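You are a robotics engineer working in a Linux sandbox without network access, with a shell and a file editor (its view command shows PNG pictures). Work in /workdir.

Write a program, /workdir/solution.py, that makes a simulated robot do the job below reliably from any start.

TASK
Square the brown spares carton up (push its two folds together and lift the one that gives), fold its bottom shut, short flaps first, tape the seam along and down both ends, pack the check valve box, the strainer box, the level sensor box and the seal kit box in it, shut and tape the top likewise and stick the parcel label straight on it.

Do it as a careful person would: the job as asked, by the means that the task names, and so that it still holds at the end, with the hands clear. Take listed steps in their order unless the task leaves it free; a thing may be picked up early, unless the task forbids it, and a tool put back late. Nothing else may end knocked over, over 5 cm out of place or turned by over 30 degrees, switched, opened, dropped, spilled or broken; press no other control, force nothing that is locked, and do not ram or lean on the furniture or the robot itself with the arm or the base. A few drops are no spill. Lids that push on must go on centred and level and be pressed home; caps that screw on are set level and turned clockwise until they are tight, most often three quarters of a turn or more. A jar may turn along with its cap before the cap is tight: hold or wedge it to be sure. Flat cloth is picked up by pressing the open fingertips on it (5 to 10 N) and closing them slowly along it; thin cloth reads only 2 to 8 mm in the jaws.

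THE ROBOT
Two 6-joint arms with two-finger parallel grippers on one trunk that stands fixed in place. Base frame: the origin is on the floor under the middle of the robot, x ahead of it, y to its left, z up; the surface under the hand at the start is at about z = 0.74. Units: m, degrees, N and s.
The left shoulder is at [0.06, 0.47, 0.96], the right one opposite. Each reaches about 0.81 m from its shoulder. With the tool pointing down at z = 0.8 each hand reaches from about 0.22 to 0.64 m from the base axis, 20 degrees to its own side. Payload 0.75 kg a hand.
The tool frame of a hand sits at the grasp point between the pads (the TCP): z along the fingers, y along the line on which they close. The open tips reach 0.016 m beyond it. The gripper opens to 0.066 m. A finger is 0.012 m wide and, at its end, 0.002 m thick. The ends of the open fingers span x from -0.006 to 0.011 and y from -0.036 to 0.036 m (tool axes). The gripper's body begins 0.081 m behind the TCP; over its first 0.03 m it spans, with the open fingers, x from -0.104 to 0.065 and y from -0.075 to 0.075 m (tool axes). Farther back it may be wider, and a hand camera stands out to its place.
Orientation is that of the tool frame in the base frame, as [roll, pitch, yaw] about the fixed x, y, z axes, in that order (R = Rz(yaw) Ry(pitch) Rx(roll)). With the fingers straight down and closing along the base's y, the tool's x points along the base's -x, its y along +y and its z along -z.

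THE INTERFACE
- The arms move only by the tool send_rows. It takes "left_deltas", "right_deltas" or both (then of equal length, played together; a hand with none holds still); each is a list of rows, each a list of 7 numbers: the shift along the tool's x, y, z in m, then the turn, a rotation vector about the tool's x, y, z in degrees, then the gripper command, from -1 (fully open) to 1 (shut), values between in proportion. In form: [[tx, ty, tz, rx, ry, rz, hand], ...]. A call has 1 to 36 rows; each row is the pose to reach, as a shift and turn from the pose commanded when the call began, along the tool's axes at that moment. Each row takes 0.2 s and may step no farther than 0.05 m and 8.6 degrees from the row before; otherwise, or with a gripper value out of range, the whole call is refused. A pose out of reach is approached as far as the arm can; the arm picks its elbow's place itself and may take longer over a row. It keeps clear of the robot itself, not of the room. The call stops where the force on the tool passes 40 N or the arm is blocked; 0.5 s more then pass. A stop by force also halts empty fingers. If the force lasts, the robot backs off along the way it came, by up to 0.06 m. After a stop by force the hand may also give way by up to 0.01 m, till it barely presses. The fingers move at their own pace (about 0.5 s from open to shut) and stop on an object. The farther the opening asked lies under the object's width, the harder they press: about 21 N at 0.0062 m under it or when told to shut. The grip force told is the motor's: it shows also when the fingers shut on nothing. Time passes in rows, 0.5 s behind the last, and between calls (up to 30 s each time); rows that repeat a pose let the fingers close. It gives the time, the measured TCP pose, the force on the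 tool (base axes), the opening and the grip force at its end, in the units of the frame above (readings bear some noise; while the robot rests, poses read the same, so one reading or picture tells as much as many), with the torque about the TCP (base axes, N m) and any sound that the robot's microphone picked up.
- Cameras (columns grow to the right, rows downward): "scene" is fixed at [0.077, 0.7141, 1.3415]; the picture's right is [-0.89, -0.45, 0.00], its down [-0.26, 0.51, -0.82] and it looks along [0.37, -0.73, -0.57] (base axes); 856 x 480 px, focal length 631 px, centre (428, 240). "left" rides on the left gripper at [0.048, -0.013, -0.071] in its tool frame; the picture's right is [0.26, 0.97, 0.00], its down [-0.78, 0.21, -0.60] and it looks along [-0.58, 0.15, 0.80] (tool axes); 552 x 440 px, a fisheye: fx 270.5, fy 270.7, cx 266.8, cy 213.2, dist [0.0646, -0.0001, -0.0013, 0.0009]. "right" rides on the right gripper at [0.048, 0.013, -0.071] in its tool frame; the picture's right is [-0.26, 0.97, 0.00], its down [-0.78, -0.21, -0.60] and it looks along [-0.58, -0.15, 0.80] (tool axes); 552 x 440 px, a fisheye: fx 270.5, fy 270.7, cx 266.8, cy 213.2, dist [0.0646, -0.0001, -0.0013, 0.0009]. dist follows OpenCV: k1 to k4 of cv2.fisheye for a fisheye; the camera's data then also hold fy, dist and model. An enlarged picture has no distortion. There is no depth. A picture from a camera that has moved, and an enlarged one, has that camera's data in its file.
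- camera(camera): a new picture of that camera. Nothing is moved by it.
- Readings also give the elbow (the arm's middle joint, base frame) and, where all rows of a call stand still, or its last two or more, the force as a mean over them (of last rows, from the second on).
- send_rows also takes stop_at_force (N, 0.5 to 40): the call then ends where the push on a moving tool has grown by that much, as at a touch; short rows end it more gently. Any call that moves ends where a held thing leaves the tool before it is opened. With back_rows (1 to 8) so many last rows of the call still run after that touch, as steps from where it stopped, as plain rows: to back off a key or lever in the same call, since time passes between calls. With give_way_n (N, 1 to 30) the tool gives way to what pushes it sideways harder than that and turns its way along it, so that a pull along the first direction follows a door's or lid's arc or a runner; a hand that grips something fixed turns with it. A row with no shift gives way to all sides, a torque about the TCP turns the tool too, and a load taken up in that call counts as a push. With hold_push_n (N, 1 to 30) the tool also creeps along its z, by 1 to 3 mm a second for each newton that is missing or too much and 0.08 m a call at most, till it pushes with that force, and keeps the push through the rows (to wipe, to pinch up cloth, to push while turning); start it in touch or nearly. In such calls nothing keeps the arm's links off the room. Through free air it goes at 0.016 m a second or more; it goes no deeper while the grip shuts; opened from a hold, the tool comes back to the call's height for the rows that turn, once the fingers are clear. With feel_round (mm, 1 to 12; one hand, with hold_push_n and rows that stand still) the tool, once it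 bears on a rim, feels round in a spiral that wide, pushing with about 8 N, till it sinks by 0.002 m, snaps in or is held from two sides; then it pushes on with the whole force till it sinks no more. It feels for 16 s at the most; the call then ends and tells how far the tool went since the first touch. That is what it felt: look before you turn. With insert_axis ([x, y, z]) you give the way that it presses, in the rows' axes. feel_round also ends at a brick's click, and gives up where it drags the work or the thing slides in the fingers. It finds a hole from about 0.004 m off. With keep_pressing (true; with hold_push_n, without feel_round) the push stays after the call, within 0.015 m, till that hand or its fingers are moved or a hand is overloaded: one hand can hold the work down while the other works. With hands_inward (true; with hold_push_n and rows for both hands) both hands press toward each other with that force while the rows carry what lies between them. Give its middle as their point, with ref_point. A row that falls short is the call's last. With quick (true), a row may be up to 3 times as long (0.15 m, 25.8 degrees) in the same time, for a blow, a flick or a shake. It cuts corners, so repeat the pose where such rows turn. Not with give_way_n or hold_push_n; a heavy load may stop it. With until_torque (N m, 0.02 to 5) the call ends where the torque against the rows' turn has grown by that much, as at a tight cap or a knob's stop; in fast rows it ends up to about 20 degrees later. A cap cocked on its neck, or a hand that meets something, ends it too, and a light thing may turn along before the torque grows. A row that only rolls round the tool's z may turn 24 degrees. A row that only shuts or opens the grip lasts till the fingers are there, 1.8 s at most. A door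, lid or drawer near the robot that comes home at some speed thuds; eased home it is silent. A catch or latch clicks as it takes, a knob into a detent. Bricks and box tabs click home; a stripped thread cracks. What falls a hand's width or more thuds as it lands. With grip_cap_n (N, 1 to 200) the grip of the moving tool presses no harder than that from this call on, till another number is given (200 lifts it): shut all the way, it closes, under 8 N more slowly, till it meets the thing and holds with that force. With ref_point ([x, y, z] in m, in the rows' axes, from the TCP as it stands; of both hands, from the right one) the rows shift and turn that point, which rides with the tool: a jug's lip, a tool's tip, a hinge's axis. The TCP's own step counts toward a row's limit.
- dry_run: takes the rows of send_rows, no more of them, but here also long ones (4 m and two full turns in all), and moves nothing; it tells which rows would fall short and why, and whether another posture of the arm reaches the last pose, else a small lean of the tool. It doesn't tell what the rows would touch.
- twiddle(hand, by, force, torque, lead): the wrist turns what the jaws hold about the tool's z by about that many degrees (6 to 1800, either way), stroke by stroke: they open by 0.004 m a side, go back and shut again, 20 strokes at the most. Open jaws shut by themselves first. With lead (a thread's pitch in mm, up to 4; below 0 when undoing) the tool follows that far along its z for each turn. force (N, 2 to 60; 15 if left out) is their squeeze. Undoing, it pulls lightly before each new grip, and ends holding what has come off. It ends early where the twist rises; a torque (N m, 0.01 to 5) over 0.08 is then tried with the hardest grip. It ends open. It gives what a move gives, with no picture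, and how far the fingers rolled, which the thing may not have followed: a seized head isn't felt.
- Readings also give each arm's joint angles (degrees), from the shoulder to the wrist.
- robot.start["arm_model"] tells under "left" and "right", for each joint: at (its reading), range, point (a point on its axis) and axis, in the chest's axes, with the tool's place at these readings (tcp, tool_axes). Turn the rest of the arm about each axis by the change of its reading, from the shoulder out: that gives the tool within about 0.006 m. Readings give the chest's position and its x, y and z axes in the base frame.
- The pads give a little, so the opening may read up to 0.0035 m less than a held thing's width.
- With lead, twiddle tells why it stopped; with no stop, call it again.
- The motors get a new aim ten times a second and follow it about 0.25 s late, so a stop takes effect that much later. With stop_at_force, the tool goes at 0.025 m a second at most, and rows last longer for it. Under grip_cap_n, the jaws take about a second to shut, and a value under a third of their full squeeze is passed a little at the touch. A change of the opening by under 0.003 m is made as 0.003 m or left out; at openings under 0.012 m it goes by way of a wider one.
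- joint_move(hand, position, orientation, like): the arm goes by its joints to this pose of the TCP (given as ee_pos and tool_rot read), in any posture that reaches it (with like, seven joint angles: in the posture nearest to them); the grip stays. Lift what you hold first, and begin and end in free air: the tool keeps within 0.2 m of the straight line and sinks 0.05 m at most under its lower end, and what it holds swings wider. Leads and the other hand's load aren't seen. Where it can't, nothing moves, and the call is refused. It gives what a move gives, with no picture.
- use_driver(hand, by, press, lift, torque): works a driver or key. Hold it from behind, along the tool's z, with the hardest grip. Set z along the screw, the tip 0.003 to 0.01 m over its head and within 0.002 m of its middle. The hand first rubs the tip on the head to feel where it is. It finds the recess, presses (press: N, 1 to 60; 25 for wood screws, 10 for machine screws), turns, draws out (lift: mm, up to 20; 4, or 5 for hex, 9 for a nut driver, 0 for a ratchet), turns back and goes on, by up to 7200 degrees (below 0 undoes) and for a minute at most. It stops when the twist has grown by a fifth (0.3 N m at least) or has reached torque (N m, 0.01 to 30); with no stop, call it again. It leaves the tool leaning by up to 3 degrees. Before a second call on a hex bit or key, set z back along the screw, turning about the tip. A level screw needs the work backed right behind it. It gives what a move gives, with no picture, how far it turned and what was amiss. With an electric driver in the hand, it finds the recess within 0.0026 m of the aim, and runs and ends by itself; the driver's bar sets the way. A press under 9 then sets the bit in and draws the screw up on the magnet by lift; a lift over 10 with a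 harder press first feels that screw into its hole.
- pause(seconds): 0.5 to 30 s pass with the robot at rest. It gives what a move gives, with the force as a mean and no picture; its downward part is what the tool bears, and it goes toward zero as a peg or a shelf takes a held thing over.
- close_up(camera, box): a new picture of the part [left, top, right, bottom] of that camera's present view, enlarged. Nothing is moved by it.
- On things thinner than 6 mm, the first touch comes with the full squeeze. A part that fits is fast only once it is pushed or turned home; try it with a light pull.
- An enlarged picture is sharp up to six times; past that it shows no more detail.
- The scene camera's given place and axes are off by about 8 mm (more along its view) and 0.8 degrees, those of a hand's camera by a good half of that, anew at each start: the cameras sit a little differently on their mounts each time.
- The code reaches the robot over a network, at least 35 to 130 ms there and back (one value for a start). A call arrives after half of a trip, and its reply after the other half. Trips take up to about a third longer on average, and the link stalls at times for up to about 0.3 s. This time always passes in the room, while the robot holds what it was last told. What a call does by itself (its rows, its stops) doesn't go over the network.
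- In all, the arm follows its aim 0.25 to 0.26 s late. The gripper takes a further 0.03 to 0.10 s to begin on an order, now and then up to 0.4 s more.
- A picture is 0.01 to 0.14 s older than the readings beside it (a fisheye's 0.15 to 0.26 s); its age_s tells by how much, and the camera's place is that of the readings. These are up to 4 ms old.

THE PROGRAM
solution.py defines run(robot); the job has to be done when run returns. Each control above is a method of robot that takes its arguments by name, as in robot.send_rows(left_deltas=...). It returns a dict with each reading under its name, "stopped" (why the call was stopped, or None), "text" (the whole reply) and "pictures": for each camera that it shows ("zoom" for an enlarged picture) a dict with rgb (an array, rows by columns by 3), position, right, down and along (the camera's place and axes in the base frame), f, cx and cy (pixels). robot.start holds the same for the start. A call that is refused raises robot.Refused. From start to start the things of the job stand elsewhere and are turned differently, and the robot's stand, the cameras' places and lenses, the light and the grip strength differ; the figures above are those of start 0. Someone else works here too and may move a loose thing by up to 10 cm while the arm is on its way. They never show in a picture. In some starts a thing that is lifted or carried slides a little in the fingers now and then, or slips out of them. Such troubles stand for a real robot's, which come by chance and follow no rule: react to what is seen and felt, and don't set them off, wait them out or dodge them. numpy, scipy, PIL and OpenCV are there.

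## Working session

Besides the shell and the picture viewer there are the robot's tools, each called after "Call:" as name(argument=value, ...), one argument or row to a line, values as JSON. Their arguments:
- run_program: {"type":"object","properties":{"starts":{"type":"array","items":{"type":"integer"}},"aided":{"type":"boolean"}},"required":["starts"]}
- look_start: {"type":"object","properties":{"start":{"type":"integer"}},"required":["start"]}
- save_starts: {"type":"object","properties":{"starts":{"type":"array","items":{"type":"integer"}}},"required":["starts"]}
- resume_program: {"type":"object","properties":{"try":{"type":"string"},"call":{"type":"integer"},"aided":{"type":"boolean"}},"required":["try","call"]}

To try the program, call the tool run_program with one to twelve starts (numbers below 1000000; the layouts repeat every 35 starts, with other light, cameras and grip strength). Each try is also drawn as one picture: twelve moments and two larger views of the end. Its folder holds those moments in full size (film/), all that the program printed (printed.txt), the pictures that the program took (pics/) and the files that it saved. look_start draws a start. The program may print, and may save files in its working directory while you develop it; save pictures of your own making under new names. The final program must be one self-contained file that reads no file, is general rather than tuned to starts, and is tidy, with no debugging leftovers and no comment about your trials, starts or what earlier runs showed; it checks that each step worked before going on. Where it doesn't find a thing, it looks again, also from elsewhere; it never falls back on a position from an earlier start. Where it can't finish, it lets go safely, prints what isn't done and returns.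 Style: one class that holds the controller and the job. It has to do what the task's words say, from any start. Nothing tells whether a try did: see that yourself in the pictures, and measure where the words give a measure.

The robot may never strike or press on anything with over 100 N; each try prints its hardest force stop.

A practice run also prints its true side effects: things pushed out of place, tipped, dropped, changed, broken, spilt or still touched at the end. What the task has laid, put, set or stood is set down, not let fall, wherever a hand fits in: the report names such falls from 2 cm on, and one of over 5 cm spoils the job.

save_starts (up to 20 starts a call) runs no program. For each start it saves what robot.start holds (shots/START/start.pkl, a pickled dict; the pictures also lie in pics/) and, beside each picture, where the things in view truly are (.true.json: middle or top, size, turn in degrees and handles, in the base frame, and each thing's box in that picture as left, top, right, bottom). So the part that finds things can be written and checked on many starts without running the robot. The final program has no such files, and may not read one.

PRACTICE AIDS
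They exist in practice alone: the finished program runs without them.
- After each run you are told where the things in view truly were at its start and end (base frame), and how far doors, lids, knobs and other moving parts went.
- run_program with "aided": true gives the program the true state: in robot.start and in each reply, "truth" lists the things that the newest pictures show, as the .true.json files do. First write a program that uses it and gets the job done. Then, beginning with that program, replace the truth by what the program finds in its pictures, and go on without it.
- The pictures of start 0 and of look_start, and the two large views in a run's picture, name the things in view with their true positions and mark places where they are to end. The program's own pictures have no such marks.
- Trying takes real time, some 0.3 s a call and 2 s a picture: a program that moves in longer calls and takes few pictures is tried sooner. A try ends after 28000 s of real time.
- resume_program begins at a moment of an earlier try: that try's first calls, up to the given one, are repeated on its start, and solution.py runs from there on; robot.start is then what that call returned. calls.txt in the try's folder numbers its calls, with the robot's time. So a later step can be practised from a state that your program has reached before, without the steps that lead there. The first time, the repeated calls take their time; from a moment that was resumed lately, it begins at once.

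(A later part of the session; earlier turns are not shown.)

View /workdir/tmp/m.png

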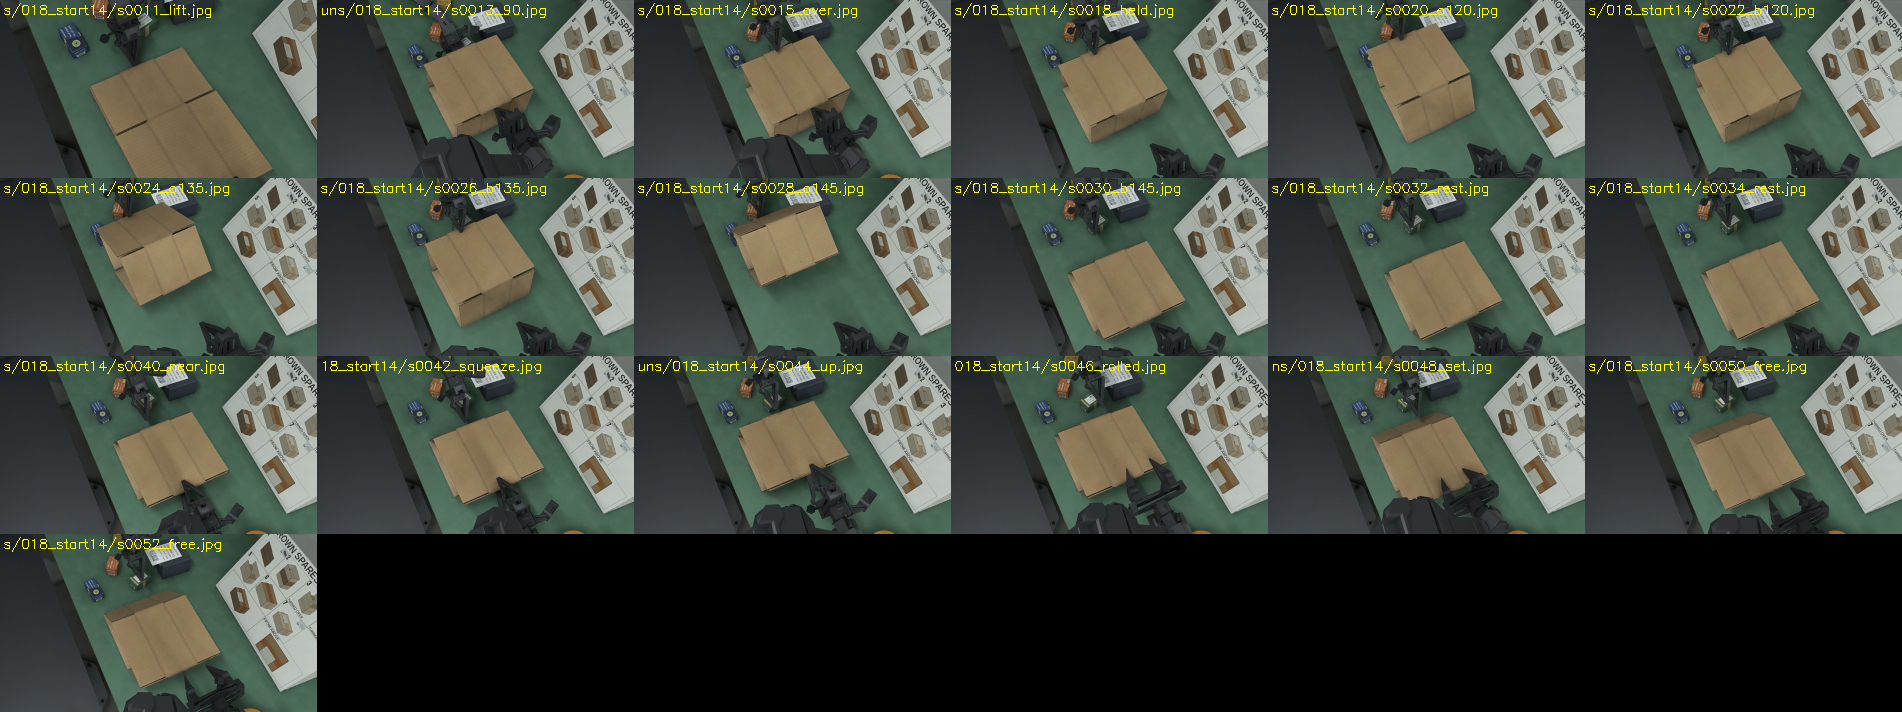

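```bash
cd /workdir; ls; cat src/00_geom.py
```

```text
dev
last
lg
mk
mt
pics
runs
shots
solution.py
src
start0
tmp
tools_montage.py
"""Erects, tapes, packs and labels a carton with two soft arms."""
import cv2
import numpy as np
from scipy.ndimage import map_coordinates
from scipy.optimize import least_squares
from scipy.spatial.transform import Rotation

TABLE = 0.74
UP = np.array([0.0, 0.0, 1.0])
SIDE = {"left": 1, "right": -1}
LOW = np.array([-175.0, -104, 2, -175, -105, -175])
HIGH = np.array([175.0, 70, 178, 175, 126, 175])
JAW = 0.066


class Trouble(Exception):
    """A step could not be done."""


# ---------------------------------------------------------------- geometry

def vec(*values):
    return np.array(values, float)


def unit(v):
    v = np.asarray(v, float)
    return v / np.linalg.norm(v, axis=-1, keepdims=True)


def sin(degrees):
    return np.sin(np.radians(degrees))


def cos(degrees):
    return np.cos(np.radians(degrees))


def heading(v):
    return np.degrees(np.arctan2(v[1], v[0]))


def wrap(degrees, period=360):
    return (degrees + period / 2) % period - period / 2


def rx(degrees):
    c, s = cos(degrees), sin(degrees)
    return np.array([[1, 0, 0], [0, c, -s], [0, s, c]])


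def ry(degrees):
    c, s = cos(degrees), sin(degrees)
    return np.array([[c, 0, s], [0, 1, 0], [-s, 0, c]])


def rz(degrees):
    c, s = cos(degrees), sin(degrees)
    return np.array([[c, -s, 0], [s, c, 0], [0, 0, 1]])


def turn(rotvec):
    return cv2.Rodrigues(np.radians(np.asarray(rotvec, float)))[0]


def turn_of(matrix):
    return Rotation.from_matrix(matrix[:3, :3]).as_rotvec(degrees=True)


def pose(position=(0, 0, 0), matrix=None):
    frame = np.eye(4)
    frame[:3, 3] = position
    if matrix is not None:
        frame[:3, :3] = matrix
    return frame


def inv(frame):
    return pose(-frame[:3, :3].T @ frame[:3, 3], frame[:3, :3].T)


def carry(frame, points):
    return np.asarray(points, float) @ frame[:3, :3].T + frame[:3, 3]


def shifted(frame, by):
    return pose(frame[:3, 3] + np.asarray(by, float), frame[:3, :3])


def blend(a, b, share):
    return pose(a[:3, 3] + (b[:3, 3] - a[:3, 3]) * share,
                a[:3, :3] @ turn(turn_of(inv(a) @ b) * share))


def aim(z, x=None, y=None):
    """Axes with the given z, and with x or y as near to the given one as can be."""
    z = unit(z)
    x = unit(np.cross(y, z)) if x is None else unit(x - z * (np.asarray(x) @ z))
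    return np.column_stack([x, np.cross(z, x), z])


def tool_at(place, matrix, point=(0, 0, 0)):
    """The tool pose that brings a point of the tool to a place."""
    return pose(np.asarray(place, float) - matrix @ np.asarray(point, float), matrix)


# -------------------------------------------------------------- kinematics

def links(hand, q):
    """Tool pose, joint axes and joint places at the joint angles q."""
    s = SIDE[hand]
    waist = rz(-s * q[0])
    upper = waist @ ry(q[1])
    fore = upper @ ry(q[2])
    rolled = fore @ rz(-s * q[3])
    bent = rolled @ ry(q[4])
    shoulder = vec(0.06, 0.47 * s, 0.96)
    elbow = shoulder + upper @ vec(0.06, 0, 0.3)
    wrist = elbow + 0.3 * fore[:, 2]
    tool = pose(wrist + 0.2 * bent[:, 2], bent @ rz(-s * q[5]))
    axes = [-s * UP, waist[:, 1], waist[:, 1], -s * fore[:, 2], rolled[:, 1], -s * bent[:, 2]]
    return tool, np.array(axes), np.array([shoulder, shoulder, elbow, wrist, wrist, wrist])


def forward(hand, q):
    return links(hand, q)[0]


def inverse(hand, tool, near=None, margin=3.0):
    """Joint angles for a tool pose (the wrist posture nearest to near), or None."""
    s = SIDE[hand]
    w = tool[:3, 3] - 0.2 * tool[:3, 2] - vec(0.06, 0.47 * s, 0.96)
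    out, far, upper = np.hypot(w[0], w[1]), np.linalg.norm(w), np.hypot(0.06, 0.3)
    if not 0.1 < far < 0.602:
        return None
    lean = np.degrees(np.arctan2(out, w[2]) - np.arccos((far ** 2 + upper ** 2 - 0.09) / (2 * far * upper)))
    q1, q2 = -s * heading(w), lean - heading((0.3, 0.06))
    q3 = heading((w[2] - upper * cos(lean), out - upper * sin(lean))) % 360 - q2
    m = (rz(-s * q1) @ ry(q2 + q3)).T @ tool[:3, :3]
    q4, q6 = -s * heading(m[:2, 2]), -s * heading((-m[2, 0], m[2, 1]))
    q5 = np.degrees(np.arccos(np.clip(m[2, 2], -1, 1)))
    both = [vec(q1, q2, q3, wrap(q4), q5, wrap(q6)), vec(q1, q2, q3, wrap(q4 + 180), -q5, wrap(q6 + 180))]
    if near is None:
        q = min(both, key=lambda q: abs(q[3]))
    else:
        q = min(both, key=lambda q: np.abs(q - near)[3:5].sum())
    return q if (q > LOW + margin).all() and (q < HIGH - margin).all() else None


def weight_torques(hand, q, load=None):
    """Torque of the arm's own weight, and of a load (mass, place in the tool), on each joint."""
    tool, axes, places = links(hand, q)
    shoulder, elbow, wrist = places[1:4]
    masses = [(1, 0.80, shoulder + 0.65 * (elbow - shoulder)), (2, 0.32, elbow + 0.35 * (wrist - elbow)),
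              (3, 0.41, elbow + 0.85 * (wrist - elbow)), (4, 0.12, carry(tool, (0, 0, -0.15))),
              (5, 0.55, carry(tool, (-0.015, 0, -0.1)))]
    if load is not None:
        masses.append((5, load[0], carry(tool, load[1])))
    torques = np.zeros(6)
    for last, mass, place in masses:
        lever = place - places[:last + 1]
        torques[:last + 1] += 9.81 * mass * (axes[:last + 1, 1] * lever[:, 0] - axes[:last + 1, 0] * lever[:, 1])
    return torques


def hand_points(opening=JAW):
    """Outermost points of the gripper in the tool frame."""
    points = []
    for s in (-1, 1):
        points += [(x, s * (opening / 2 + 0.002), 0.016) for x in (-0.006, 0.008)]
        points += [(x, s * (opening / 2 + y), -0.058) for x in (-0.031, 0.028) for y in (0.006, 0.028)]
        points += [(x, s * (opening / 2 + y), -0.02) for x in (-0.018, 0.018) for y in (0.003, 0.014)]
        points += [(x, s * 0.075, z) for x in (-0.025, 0.025) for z in (-0.078, -0.105)]
        points += [(x, s * 0.025, z) for x in (0.04, 0.065) for z in (-0.07, -0.095)]
        points += [(x, s * 0.022, z) for x in (-0.115, -0.06) for z in (-0.088, -0.135)]
        points += [(x, s * 0.035, z) for x in (-0.035, 0.035) for z in (-0.15, -0.22)]
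    return np.array(points)


# ----------------------------------------------------------------- cameras

def project(view, points):
    local = (np.asarray(points, float) - view["pose"][:3, 3]) @ view["pose"][:3, :3]
    if view.get("model") == "fisheye":
        out = np.hypot(local[..., 0], local[..., 1]) + 1e-12
        angle = np.arctan2(out, local[..., 2])
        scale = angle * np.polyval([*view["dist"][::-1], 1], angle ** 2) / out
    else:
        scale = 1 / np.maximum(local[..., 2], 1e-3)
    return local[..., :2] * scale[..., None] * (view["f"], view.get("fy", view["f"])) + (view["cx"], view["cy"])


def rays(view, pixels):
    flat = (np.asarray(pixels, float) - (view["cx"], view["cy"])) / (view["f"], view.get("fy", view["f"]))
    depth = np.ones(flat.shape[:-1])
    if view.get("model") == "fisheye":
        angle = out = np.linalg.norm(flat, axis=-1) + 1e-12
        for _ in range(8):
            angle = out / np.polyval([*view["dist"][::-1], 1], angle ** 2)
        flat, depth = flat * (np.sin(angle) / out)[..., None], np.cos(angle)
    return unit(np.concatenate([flat, depth[..., None]], -1)) @ view["pose"][:3, :3].T


def on_level(view, pixels, height):
    ray, eye = rays(view, pixels), view["pose"][:3, 3]
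    return eye + ray * ((height - eye[2]) / np.minimum(ray[..., 2], -0.02))[..., None]


def camera_pose(picture):
    axes = np.column_stack([picture["right"], picture["down"], picture["along"]])
    return pose(picture["position"], Rotation.from_matrix(axes).as_matrix())


def nudge(values):
    """A small pose from a shift in mm and a turn in degrees."""
    return pose(np.asarray(values[:3]) / 1000, turn(values[3:6]))
```

```bash
cd /workdir; cat src/20_motion.py; cat dev/devtail.py; cat mk last lg mt
```

```text
# --------------------------------------------------------------- the robot

class CartonPacker:
    """The controller of both arms, and the job."""

    def __init__(self, robot):
        self.robot = robot
        self.reading = robot.start
        self.offset = {hand: np.zeros(6) for hand in SIDE}
        self.flex = {hand: vec(0, 0, -0.1, -0.1, -0.1, 0) for hand in SIDE}
        self.mount = {hand: inv(self.read_pose(hand)) @ camera_pose(robot.start["pictures"][hand]) for hand in SIDE}
        self.mount_error = {hand: np.eye(4) for hand in SIDE}
        self.scene_error = np.eye(4)
        self.load = {hand: None for hand in SIDE}
        self.grip = {hand: -1.0 for hand in SIDE}
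        self.command = {hand: self.read_pose(hand) for hand in SIDE}
        self.goal = {hand: self.joints(hand) for hand in SIDE}
        self.drag = {hand: np.zeros(6) for hand in SIDE}
        self.trim = {hand: np.zeros(6) for hand in SIDE}
        self.adrift = {hand: True for hand in SIDE}

    # ---- readings

    def call(self, name, **arguments):
        reply = getattr(self.robot, name)(**arguments)
        self.reading = {**self.reading, **reply}
        return reply

    def read_pose(self, hand):
        axes = Rotation.from_euler("xyz", self.reading[hand + "_tool_rot"], degrees=True)
        return pose(self.reading[hand + "_ee_pos"], axes.as_matrix())

    def read_joints(self, hand):
        return np.delete(np.array(self.reading[hand + "_joint angles"], float), 2)

    def joint_error(self, hand, q):
        return self.offset[hand] + self.flex[hand] * weight_torques(hand, q, self.load[hand])

    def joints(self, hand):
        """The true joint angles, as far as the calibration knows them."""
        q = self.read_joints(hand)
        return q + self.joint_error(hand, q)

    def where(self, hand):
        return forward(hand, self.joints(hand))

    def aimed(self, hand):
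        return forward(hand, self.goal[hand])

    def opening(self, hand):
        return self.reading[hand + "_opening"]

    # ---- motion

    def command_for(self, hand, q, drag):
        """The pose to ask for, so that the joints come to rest at q despite sag and friction."""
        torques = weight_torques(hand, q, self.load[hand])
        sag = vec(0, 0.21, 0.08, 0.6, 0.25, 0) * torques
        friction = vec(0.13, 0.5 + 0.06 * torques[1], 0.25, 0.1, 0.15, 0.15)
        asked = q - self.joint_error(hand, q) - sag + friction * drag + self.trim[hand]
        asked[2] = max(asked[2], 19)
        return forward(hand, asked)

    def anchor(self, hand):
        """Makes the commanded pose known again, in free air."""
        self.goal[hand], self.trim[hand], self.drag[hand] = self.joints(hand), np.zeros(6), np.zeros(6)
        self.joint_move(hand, self.goal[hand])

    def joint_move(self, hand, q):
        target = self.command_for(hand, q, 0)
        angles = Rotation.from_matrix(target[:3, :3]).as_euler("xyz", degrees=True)
        reply = self.call("joint_move", hand=hand, position=target[:3, 3].tolist(), orientation=angles.tolist(),
                          like=np.insert(q, 2, 0).tolist())
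        self.command[hand], self.goal[hand], self.adrift[hand] = target, q, bool(reply["stopped"])

    def follow(self, paths, grips=None, rest=0, **options):
        """Plays joint paths of one or both arms together. Tells whether they ran to their end."""
        count = max(len(path) for path in paths.values()) + rest
        self.grip.update(grips or {})
        steps = {hand: [] for hand in paths}
        for hand, path in paths.items():
            q, drag = self.goal[hand], self.drag[hand]
            for goal in (list(path) + [path[-1]] * count)[:count]:
                drag = np.clip(drag + (goal - q) / 0.4, -1, 1)
                steps[hand].append((goal, drag, self.command_for(hand, goal, drag)))
                q = goal
        for first in range(0, count, 18 if count > 36 and options else 36):
            part = {hand: steps[hand][first:first + (18 if count > 36 and options else 36)] for hand in paths}
            if not self.send(part, options):
                return False
        return True

    def send(self, part, options):
        rows = {}
        for hand, steps in part.items():
            moves = [inv(self.command[hand]) @ step[2] for step in steps]
            rows[hand + "_deltas"] = [[*map(float, move[:3, 3]), *map(float, turn_of(move)), self.grip[hand]]
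                                      for move in moves]
        reply = self.call("send_rows", **rows, **options)
        for hand, steps in part.items():
            self.goal[hand], self.drag[hand], self.command[hand] = steps[-1]
            if reply["stopped"]:
                self.command[hand], self.goal[hand] = self.read_pose(hand), self.joints(hand)
                self.adrift[hand] = True
        return not reply["stopped"]

    def glide(self, left=None, right=None, step=0.02, twist=6.0, **options):
        """Moves the tools along straight lines through the given poses."""
        ways = {hand: way if isinstance(way, list) else [way]
                for hand, way in (("left", left), ("right", right)) if way is not None}
        legs = max(len(way) for way in ways.values())
        ways = {hand: [self.aimed(hand)] + (way + [way[-1]] * legs)[:legs] for hand, way in ways.items()}
        paths = {hand: [self.goal[hand]] for hand in ways}
        for leg in range(legs):
            moves = [inv(way[leg]) @ way[leg + 1] for way in ways.values()]
            count = max(max(np.linalg.norm(m[:3, 3]) / step, np.linalg.norm(turn_of(m)) / twist) for m in moves)
            count = max(1, int(np.ceil(count - 1e-6)))
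            for hand, way in ways.items():
                for i in range(count):
                    q = inverse(hand, blend(way[leg], way[leg + 1], (i + 1) / count), paths[hand][-1], 1.5)
                    if q is None or np.abs(q - paths[hand][-1]).max() > 60:
                        raise Trouble(f"the {hand} hand cannot reach {way[leg + 1][:3, 3].round(3)}")
                    paths[hand].append(q)
        return self.follow({hand: path[1:] for hand, path in paths.items()}, **options)

    def swing(self, left=None, right=None, step=0.03, twist=6.5, **options):
        """Moves the arms in free air straight through the given joint angles."""
        paths = {}
        for hand, way in (("left", left), ("right", right)):
            if way is None:
                continue
            if self.adrift[hand]:
                self.anchor(hand)
            self.trim[hand] = np.zeros(6)
            way = [self.goal[hand]] + (way if isinstance(way, list) else [way])
            paths[hand] = [q for a, b in zip(way, way[1:]) for q in self.joint_steps(hand, a, b, step, twist)]
        return self.follow(paths, **options)

    @staticmethod
    def joint_steps(hand, start, end, step, twist):
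        probes = [forward(hand, start + (end - start) * share) for share in np.linspace(0, 1, 13)]
        moves = [inv(a) @ b for a, b in zip(probes, probes[1:])]
        count = 12 * max(max(np.linalg.norm(m[:3, 3]) / step, np.linalg.norm(turn_of(m)) / twist) for m in moves)
        count = int(np.ceil(max(count, np.abs(end - start).max() / 10, 1)))
        return [start + (end - start) * (i + 1) / count for i in range(count)]

    def settle(self, *hands, within=0.002, rounds=3):
        """Trims the command, in free air, till the tools stand where they are aimed."""
        for _ in range(rounds):
            off = [hand for hand in hands
                   if np.linalg.norm(self.where(hand)[:3, 3] - self.aimed(hand)[:3, 3]) > within]
            if not off:
                break
            for hand in off:
                self.trim[hand] = np.clip(self.trim[hand] + 0.8 * (self.goal[hand] - self.joints(hand)), -1.5, 1.5)
            self.follow({hand: [self.goal[hand]] for hand in off}, rest=1)

    def jaws(self, hand, opening, **options):
        self.follow({hand: [self.goal[hand]]}, {hand: float(np.clip(1 - 2 * opening / JAW, -1, 1))}, 3, **options)

    # ---- pictures

    def view_of(self, camera, picture):
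        view = {key: picture[key] for key in ("rgb", "f", "fy", "cx", "cy", "dist", "model") if key in picture}
        view["camera"], view["told"] = camera, camera_pose(picture)
        if camera == "scene":
            view["pose"] = self.scene_error @ view["told"]
        else:
            view["q"], view["opening"] = self.read_joints(camera), self.opening(camera)
            view["lens"] = inv(self.read_pose(camera) @ self.mount[camera]) @ view["told"]
            view["pose"] = self.where(camera) @ self.mount[camera] @ self.mount_error[camera] @ view["lens"]
        return view

    def look(self, camera):
        return self.view_of(camera, self.call("camera", camera=camera)["pictures"][camera])


# ======== development only
import time,signal,pickle,builtins,base64,zlib,traceback
np.set_printoptions(precision=4, suppress=True, linewidth=200)
_T0=time.time(); _LOG=[]
def log(*a):
    if not _LOG: _LOG.append(open('log.txt','w'))
    builtins.print(*a,file=_LOG[0],flush=True)
def keep(name,obj): pickle.dump(obj,open(name+'.pkl','wb'))
def thing(tr,n): return [t for t in tr if t['name']==n][0]
WATCH=[]
def brief(truth):
    o=[];c=''
    for t in truth or []:
        n=t['name'].replace('brown spares carton','C')
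        if 'now' in t: o.append(f"{''.join(w[0] for w in n.split()[1:])}={t['now']:.0f}")
        elif n=='C': c+=f"C={t['centre']} yaw {t['yaw']} tilt {t['tilt']} "
        elif any(w in n for w in WATCH): c+=f"{n.split()[-1]}={t['centre']} y{t['yaw']} t{t['tilt']} "
    return c+' '.join(sorted(o))
class Dev(CartonPacker):
    n=0; limit=2400
    def call(s,name,**kw):
        if time.time()-_T0>s.limit: raise SystemExit('watchdog')
        signal.alarm(400)
        r=super().call(name,**kw); s.n+=1
        if r.get('stopped'): log('STOP',s.n,r['stopped'])
        for k in r:
            if 'sound' in k or 'hear' in k: log('SOUND',s.n,r[k])
        return r
    def show(s,tag='',*hands):
        for h in hands or SIDE:
            M=s.where(h); C=s.aimed(h)
            log(f"[{s.n}] {tag} {h[0]} p={M[:3,3].round(3)} e={np.round(1000*(M[:3,3]-C[:3,3])).astype(int)} a={turn_of(M@inv(C)).round(1)} F={np.round(s.reading[h+'_ft_force']).astype(int)} o={s.opening(h)} q={s.read_joints(h).round().astype(int)}")
    def snap(s,tag,X=None,half=.3,cam='scene'):
        if cam!='scene' or X is None: r=s.call('camera',camera=cam); p=r['pictures'][cam]
        else:
            v=s.scene0; u=project(v,X); hx=np.clip(half*v['f']/np.linalg.norm(X-v['pose'][:3,3]),72,420); hy=hx*.56
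            x=np.clip(u[0],hx,856-hx); y=np.clip(u[1],hy,480-hy)
            r=s.call('close_up',camera='scene',box=[int(x-hx),int(y-hy),int(x+hx),int(y+hy)]); p=r['pictures']['zoom']
        cv2.imwrite(f's{s.n:04d}_{tag}.jpg',p['rgb'][...,::-1]); s.truth=r.get('truth'); log(f'    [{s.n}]',tag,brief(s.truth))
        v=s.view_of(cam,p); keep(f's{s.n:04d}',(v,s.truth)); return v
    def mark(s,name):
        keep('state_'+name,{**{k:v for k,v in s.__dict__.items() if k not in('robot','reading')},'reading':{k:v for k,v in s.reading.items() if k not in('pictures','truth','text')}}); log('== mark',name,'call',s.n,'t',s.reading['time_s'],'wall',int(time.time()-_T0))
def begin(robot):
    signal.alarm(400)
    c=Dev.__new__(Dev)
    if STATE:
        c.__dict__.update(pickle.loads(zlib.decompress(base64.b64decode(STATE)))); c.robot=robot; c.reading={**c.reading,**robot.start}
    else:
        c.__init__(robot); c.scene0=c.view_of('scene',robot.start['pictures']['scene']); c.truth0=robot.start.get('truth')
        c.which=int(np.argmin([np.linalg.norm(np.array(p)-c.scene0['told'][:3,3]) for p in CAMS]))
        if c.which in CAL:
            for h in SIDE:
                b=np.array(CAL[c.which][h]); c.offset[h]=b[:6]; c.flex[h]=b[12:18]; c.mount_error[h]=nudge(b[6:12])
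    return c
def peek(c,tag,X,w=170):
    u=project(c.scene0,X); h=int(w*.6); x=int(np.clip(u[0],w,856-w)); y=int(np.clip(u[1],h,480-h))
    r=c.call('close_up',camera='scene',box=[x-w,y-h,x+w,y+h]); c.truth=r.get('truth'); log(f'    [{c.n}]',tag,brief(c.truth))
    cv2.imwrite(f's{c.n:04d}_{tag}.jpg',r['pictures']['zoom']['rgb'][...,::-1])
PARK=vec(-15,-10,80,0,90,0)
#!/usr/bin/env python3
# ./mk dev/exp.py [run state]  -> dev solution.py ;  ./mk final -> clean solution.py
import sys,glob,pickle,base64,zlib,os
os.chdir('/workdir')
src=''.join(open(f).read() for f in sorted(glob.glob('src/*.py')) if sys.argv[1]=='final' or '99_' not in f)
if sys.argv[1]!='final':
    st=''
    if len(sys.argv)>2:
        raw=open(f'runs/{sys.argv[2]}/state_{sys.argv[3]}.pkl','rb').read(); st=base64.b64encode(zlib.compress(raw)).decode(); print('resume call',pickle.loads(raw)['n'])
    src+=open('dev/devtail.py').read()+open('dev/consts.py').read()+f'STATE={st!r}\nFROM={(sys.argv[3] if st else None)!r}\n'+open(sys.argv[1]).read()
compile(src,'solution.py','exec'); open('solution.py','w').write(src)
#!/bin/bash
ls -d /workdir/runs/* | sort -V | tail -${1:-1} | head -1
#!/bin/bash
# compact log of a run dir
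cut -c1-${2:-200} runs/$1/log.txt | sed -E 's/[a-z]*f=-?0( |$)//g; s/bw=[0-9]+ //; s/ \(the readings.*//'
#!/bin/bash
# mt RUN cols scale n1 n2 ...   montage of the numbered snapshots (all if none) -> tmp/m.png
D=runs/$1; c=$2; s=$3; shift 3; F=""
if [ $# -eq 0 ]; then F=$(ls $D/s*.jpg); else for n in "$@"; do F="$F $(ls $D/s$(printf %04d $n)_*.jpg)"; done; fi
python3 tools_montage.py $c $s tmp/m.png $F
```

```bash
cd /workdir; cat dev/x4.py; cat dev/x3.py; cat dev/mock.py
```

```text
def square(c):
    t=thing(c.truth0,'brown spares carton'); C=pose((*t['centre'][:2],TABLE),rz(t['yaw'])); ex,ey=C[:3,0],C[:3,1]; mid=carry(C,(.0,0,.08))
    def chisel(hand,x,z,a,y=0):
        s=SIDE[hand]; R=aim(s*ex*sin(a)-UP*cos(a),-ey)
        return tool_at(carry(C,(x,y,z)),R,(0,np.sign(R[2,1])*.002*(a<80),.016))
    L=lambda x,z,a=42: chisel('left',x,z,a); R=lambda x,z,a=40: chisel('right',x,z,a)
    arc=lambda a,r=.143: R(.11+r*cos(a),.0035+r*sin(a),40+max(0,a-30)*.5)
    c.swing(inverse('left',L(-.135,.12)),inverse('right',R(.285,.12)),grips={'left':1,'right':1})
    c.glide(L(-.13,.02),R(.28,.02),rest=1); c.settle('left','right')
    c.glide(L(-.122,.0025),R(.272,.0105),step=.006,rest=1); c.settle('left','right',within=.001); c.show('down')
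    c.glide(L(-.107,.0025),R(.25,.0105),step=.004,rest=1); c.show('touch')
    c.glide(right=[arc(a,.138) for a in range(4,21,2)],rest=1); c.show('lift'); peek(c,'lift',mid)
    c.glide(right=[arc(a) for a in range(22,61,4)]+[arc(a,.146) for a in range(62,91,4)],rest=1); peek(c,'90',mid,250)
    c.glide(left=[L(-.135,.004),L(-.135,.18,42),L(-.085,.175,42)],step=.015,rest=1); peek(c,'over',mid,250)
    top=lambda a,p: L(-.085+.15*cos(a),.0065+.15*sin(a)-p,42)
    c.glide(left=top(90,.007),step=.005,rest=1); c.show('press')
    c.glide(right=shifted(c.aimed('right'),ex*.12+UP*.02),rest=1); peek(c,'held',mid,250)
    c.mark('top')
    press=lambda a: .007*np.clip((135-a)/30,0,1)
    for most in (120,135,145):
        A=np.arange(90,most+1,5); c.glide(left=[top(a,press(a)) for a in A],step=.01,rest=2); c.show(most,'left'); peek(c,f'o{most}',mid,250)
        c.glide(left=[top(a,press(a)) for a in A[::-1]],step=.01,rest=1); peek(c,f'b{most}',mid,250)
    c.glide(left=top(90,-.03),step=.005,rest=2); peek(c,'rest',mid,250)
    c.call('pause',seconds=10); peek(c,'rest',mid,250)
    c.mark('rest')
    t=thing(c.truth,'brown spares carton'); C=pose((*t['centre'][:2],TABLE),rz(t['yaw'])); ex,ey=C[:3,0],C[:3,1]
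    c.glide([L(-.15,.19,50),L(-.14,.107,55)],R(.14,.107,90),grips={'right':-1},rest=1); c.settle('left','right')
    c.glide(L(-.116,.107,55),R(.116,.107,90),step=.005,rest=1); peek(c,'near',mid,250)
    c.glide(L(-.107,.107,55),R(.106,.107,90),step=.003,rest=1); c.show('squeeze'); peek(c,'squeeze',mid,250)
    c.C=C; c.mark('held')
def turn_up(c):
    C=c.C; ex,ey=C[:3,0],C[:3,1]; mid=carry(C,(.0,0,.14))
    A=pose(carry(C,(0,0,.107)),C[:3,:3]); l0=c.aimed('left'); r0=inv(A)@c.aimed('right')
    def both(dy,z,roll,pitch=0,skew=0):
        B=shifted(A,ey*dy+UP*(z-.107)); tip=pose((.106,0,0))
        return shifted(l0,B[:3,3]-A[:3,3]),B@tip@pose(matrix=ry(-pitch)@rx(-roll))@inv(tip)@r0
    def go(*W,**k): c.glide([w[0] for w in W],[w[1] for w in W],**k)
    go(both(0,.19,0),step=.01,rest=1); c.show('up'); peek(c,'up',mid,250)
    go(both(0.02,.19,45),both(0.03,.19,90),twist=5,rest=1); c.show('rolled'); peek(c,'rolled',mid,250)
    c.mark('air')
    go(both(0.03,.15,90,25),both(0.03,.12,90,25),step=.008,twist=4,rest=1); c.show('set'); peek(c,'set',mid,250)
    c.mark('set')
    c.glide(shifted(c.aimed('left'),-ex*.06),shifted(c.aimed('right'),ex*.06),step=.006,rest=1); peek(c,'free',mid,250)
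    c.call('pause',seconds=10); peek(c,'free',mid,250)
    c.mark('free')
def run(robot):
    c=begin(robot); square(c); turn_up(c)
WATCH[:]=['gun','tape']
ROLLER=vec(.1415,-.0505,0)
def gun_at(P,s,lean):
    u=-UP*cos(lean)-s*sin(lean); w=np.cross(UP,s)
    return tool_at(P,np.column_stack([u,np.cross(w,u),w]),ROLLER)
def gun(c,p,sd):
    c.swing(PARK,inverse('right',pose((.42,-.55,1.0),aim(vec(-.3,0,-1),vec(-1,0,0)))),rest=1); c.snap('g',cam='right')
    t=thing(c.truth,'blue tape gun'); G=pose((*t['centre'][:2],.769),rz(t['yaw'])); u,v=G[:3,0],G[:3,1]
    R=aim(u*cos(p)-UP*sin(p),-u if p<90 else u); T=pose(carry(G,(-.052,-.017,-.006)),R); log(inverse('right',T))
    c.swing(right=inverse('right',shifted(T,(0,0,.09))),rest=1); c.settle('right'); c.show('pre','right'); c.snap('pre',cam='right')
    c.glide(right=T,step=.01,rest=1); c.settle('right'); c.show('at','right'); c.jaws('right',0); c.show('shut','right'); c.snap('shut',cam='right')
    t=thing(c.truth,'blue tape gun'); G=pose((*t['centre'][:2],.769),rz(t['yaw'])); grip=inv(G)@c.where('right')
    c.load['right']=(.4,carry(inv(grip),(.02,0,0)))
    c.glide(right=shifted(T,(0,0,.2)),step=.015,rest=2); c.show('lift','right'); c.snap('lift',cam='right')
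    t=thing(c.truth0,'brown spares carton'); M=carry(pose((*t['centre'][:2],TABLE),rz(t['yaw'])),(.1,0,0)); s=vec(cos(sd),sin(sd),0)
    at=lambda d,z,l: gun_at(M+s*d+UP*(z+.012+.011),s,l)@grip
    c.swing(right=inverse('right',at(-.07,.08,0),c.goal['right']),rest=1); c.settle('right'); c.show('hang','right'); c.snap('hang',cam='right'); peek(c,'hang',M+UP*.05)
    w=np.cross(UP,s)
    c.swing(left=inverse('left',tool_at(M+vec(0,.22,.1),aim(vec(0.1,-1,-.0),-UP))),rest=1)
    def both(tag):
        c.show(tag,'right'); peek(c,tag,M,110); c.snap(tag,cam='left')
    both('ready'); c.mark('ready')
    c.glide(right=at(-.07,-.008,0),step=.008,rest=1); both('press')
    c.glide(right=at(-.02,-.008,0),step=.006,rest=1); both('p1')
    c.glide(right=at(.05,-.008,0),step=.006,rest=1); both('p2')
    c.glide(right=at(.05,-.005,-40),twist=3,rest=1); both('l40')
    c.glide(right=at(.06,.005,-62),twist=2,rest=1); both('l62')
    c.glide(right=at(.09,.01,-62),step=.004,rest=1); both('pull')
    c.glide(right=at(.09,.08,-30),step=.008,rest=1); both('up')
    log([t for t in c.truth if 'carton' not in t['name'] and 'box' not in t['name']])
def square(c):
    t=thing(c.truth0,'brown spares carton'); C=pose((*t['centre'][:2],TABLE),rz(t['yaw'])); ex,ey=C[:3,0],C[:3,1]; mid=carry(C,(.0,0,.08))
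    def chisel(hand,x,z,a):
        s=SIDE[hand]; R=aim(s*ex*sin(a)-UP*cos(a),-ey)
        up=np.sign(R[2,1])
        return tool_at(carry(C,(x,0,z)),R,(0,up*.002,.016))
    L=lambda x,z,a=40: chisel('left',x,z,a); R=lambda x,z,a=40: chisel('right',x,z,a)
    arc=lambda a,r=.143: R(.11+r*cos(a),.0035+r*sin(a),40+max(0,a-30)*.5)
    c.swing(inverse('left',L(-.135,.12)),inverse('right',R(.285,.12)),grips={'left':.9,'right':.9})
    c.glide(L(-.13,.02),R(.28,.02),rest=1); c.settle('left','right')
    c.glide(L(-.122,.0025),R(.272,.0087),step=.006,rest=1); c.settle('left','right',within=.001); c.show('down')
    c.glide(L(-.107,.0025),R(.25,.0087),step=.004,rest=1); c.show('touch')
    c.glide(right=[arc(a,.138) for a in range(4,21,2)],rest=1); c.show('lift'); peek(c,'lift',mid)
    c.glide(right=[arc(a) for a in range(22,61,4)],rest=1)
    lw=lambda a,r,t: L(-.11+r*cos(a)-.006*sin(a),.0035+r*sin(a)+.006*cos(a),t)
    c.glide(left=[L(-.118,.012),lw(64,.07,45)],rest=1); peek(c,'60',mid,250)
    A=range(64,91,4); c.glide([lw(a,.07,55) for a in A],[arc(a,.146) for a in A],rest=1); c.show(90); peek(c,'90',mid,250)
    c.mark('sq')
    ar=lambda a: R(.11+.148*cos(a),.0035+.148*sin(a),70)
    for top in (105,112,119,126):
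        A=np.linspace(90,top,6); c.glide([lw(a,.07,55) for a in A],[ar(a) for a in A],step=.006,rest=2); c.show(top); peek(c,f'o{top}',mid,250)
        A=np.linspace(top,90,6); c.glide([lw(a+3,.07,55) for a in A],[ar(a) for a in A],step=.006,rest=1)
        A=np.linspace(90,66,6); c.glide(right=[ar(a) for a in A],step=.006,rest=3); peek(c,f'r{top}',mid,250)
        c.glide(right=[ar(a) for a in A[::-1]],step=.006)
def run(robot):
    c=begin(robot)
    if c.which==14: square(c)
    else: gun(c,*{22:(70,125),30:(90,135)}[c.which])
# offline kinematic stand-in: python3 dev/mock.py START...   (runs solution.py in tmp/mock)
import sys,os,pickle,glob,json,runpy,signal,numpy as np,traceback
from scipy.spatial.transform import Rotation
os.chdir('/workdir'); S=runpy.run_path('solution.py'); g=S['run'].__globals__; forward,inverse,pose,turn,inv=[g[k] for k in 'forward inverse pose turn inv'.split()]
class Refused(Exception): pass
class Mock:
    Refused=Refused
    def __init__(s,k):
        st=pickle.load(open(f'/workdir/shots/{k}/start.pkl','rb')); s.pics={c:st[c] for c in('scene','left','right')} if 'scene' in st else st['pictures']
        tr={}
        for f in glob.glob(f'/workdir/shots/{k}/**/*.true.json',recursive=True):
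            d=json.load(open(f)); d=d if isinstance(d,list) else d['things']
            for t in d: tr[t['name']]=t
        tr.setdefault('blue tape gun',dict(name='blue tape gun',centre={22:[.611,-.48,.769],14:[.493,-.593,.769]}.get(k,[.52,-.5,.769]),yaw={22:28}.get(k,12),tilt=0))
        s.truth=list(tr.values()); s.r={k:v for k,v in st.items() if k not in s.pics}; s.t=0; s.rows=0
        s.q={h:np.delete(np.array(st[h+'_joint angles'],float),2) for h in('left','right')}; s.cmd={h:forward(h,s.q[h]) for h in s.q}; s.o={h:.066 for h in s.q}
        s.start=s.rep(pictures=s.pics,truth=s.truth)
    def rep(s,**kw):
        r=dict(s.r); r.update(stopped=None,time_s=s.t,text='')
        for h,q in s.q.items():
            T=forward(h,q); r[h+'_ee_pos']=T[:3,3].tolist(); r[h+'_tool_rot']=Rotation.from_matrix(T[:3,:3]).as_euler('xyz',degrees=True).tolist(); r[h+'_joint angles']=np.insert(q,2,0).tolist(); r[h+'_opening']=s.o[h]
        r.update(kw); return r
    def send_rows(s,left_deltas=None,right_deltas=None,**kw):
        for h,rows in(('left',left_deltas),('right',right_deltas)):
            if not rows: continue
            assert 1<=len(rows)<=36; base=prev=s.cmd[h]
            for r in rows:
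                T=base@pose(r[:3],turn(r[3:6])); d=inv(prev)@T
                if np.linalg.norm(d[:3,3])>.05 or np.linalg.norm(g['turn_of'](d))>8.6: raise Refused(f'row too long {h}')
                q=inverse(h,T,s.q[h],0)
                if q is None: print('  mock: unreachable',h,T[:3,3].round(3))
                else: s.q[h]=q
                prev=T; s.o[h]=(1-r[6])*.033
            s.cmd[h]=prev; n=len(rows)
        s.t+=.2*n+.6; return s.rep()
    def joint_move(s,hand,position,orientation,like=None):
        T=pose(position,Rotation.from_euler('xyz',orientation,degrees=True).as_matrix()); s.q[hand]=inverse(hand,T,np.delete(np.array(like),2),0); s.cmd[hand]=T; s.t+=1; return s.rep()
    def camera(s,camera): return s.rep(pictures={camera:s.pics[camera]},truth=s.truth)
    def close_up(s,camera,box): return s.rep(pictures={'zoom':s.pics[camera]},truth=s.truth)
    def pause(s,seconds): s.t+=seconds; return s.rep()
os.makedirs('tmp/mock',exist_ok=True); os.chdir('tmp/mock')
for k in map(int,sys.argv[1:]):
    m=Mock(k)
    try: S['run'](m); print(k,'ok t=%.0f'%m.t)
    except Exception: print(k,'FAILED',''.join(traceback.format_exc().splitlines(True)[-7:]))
```

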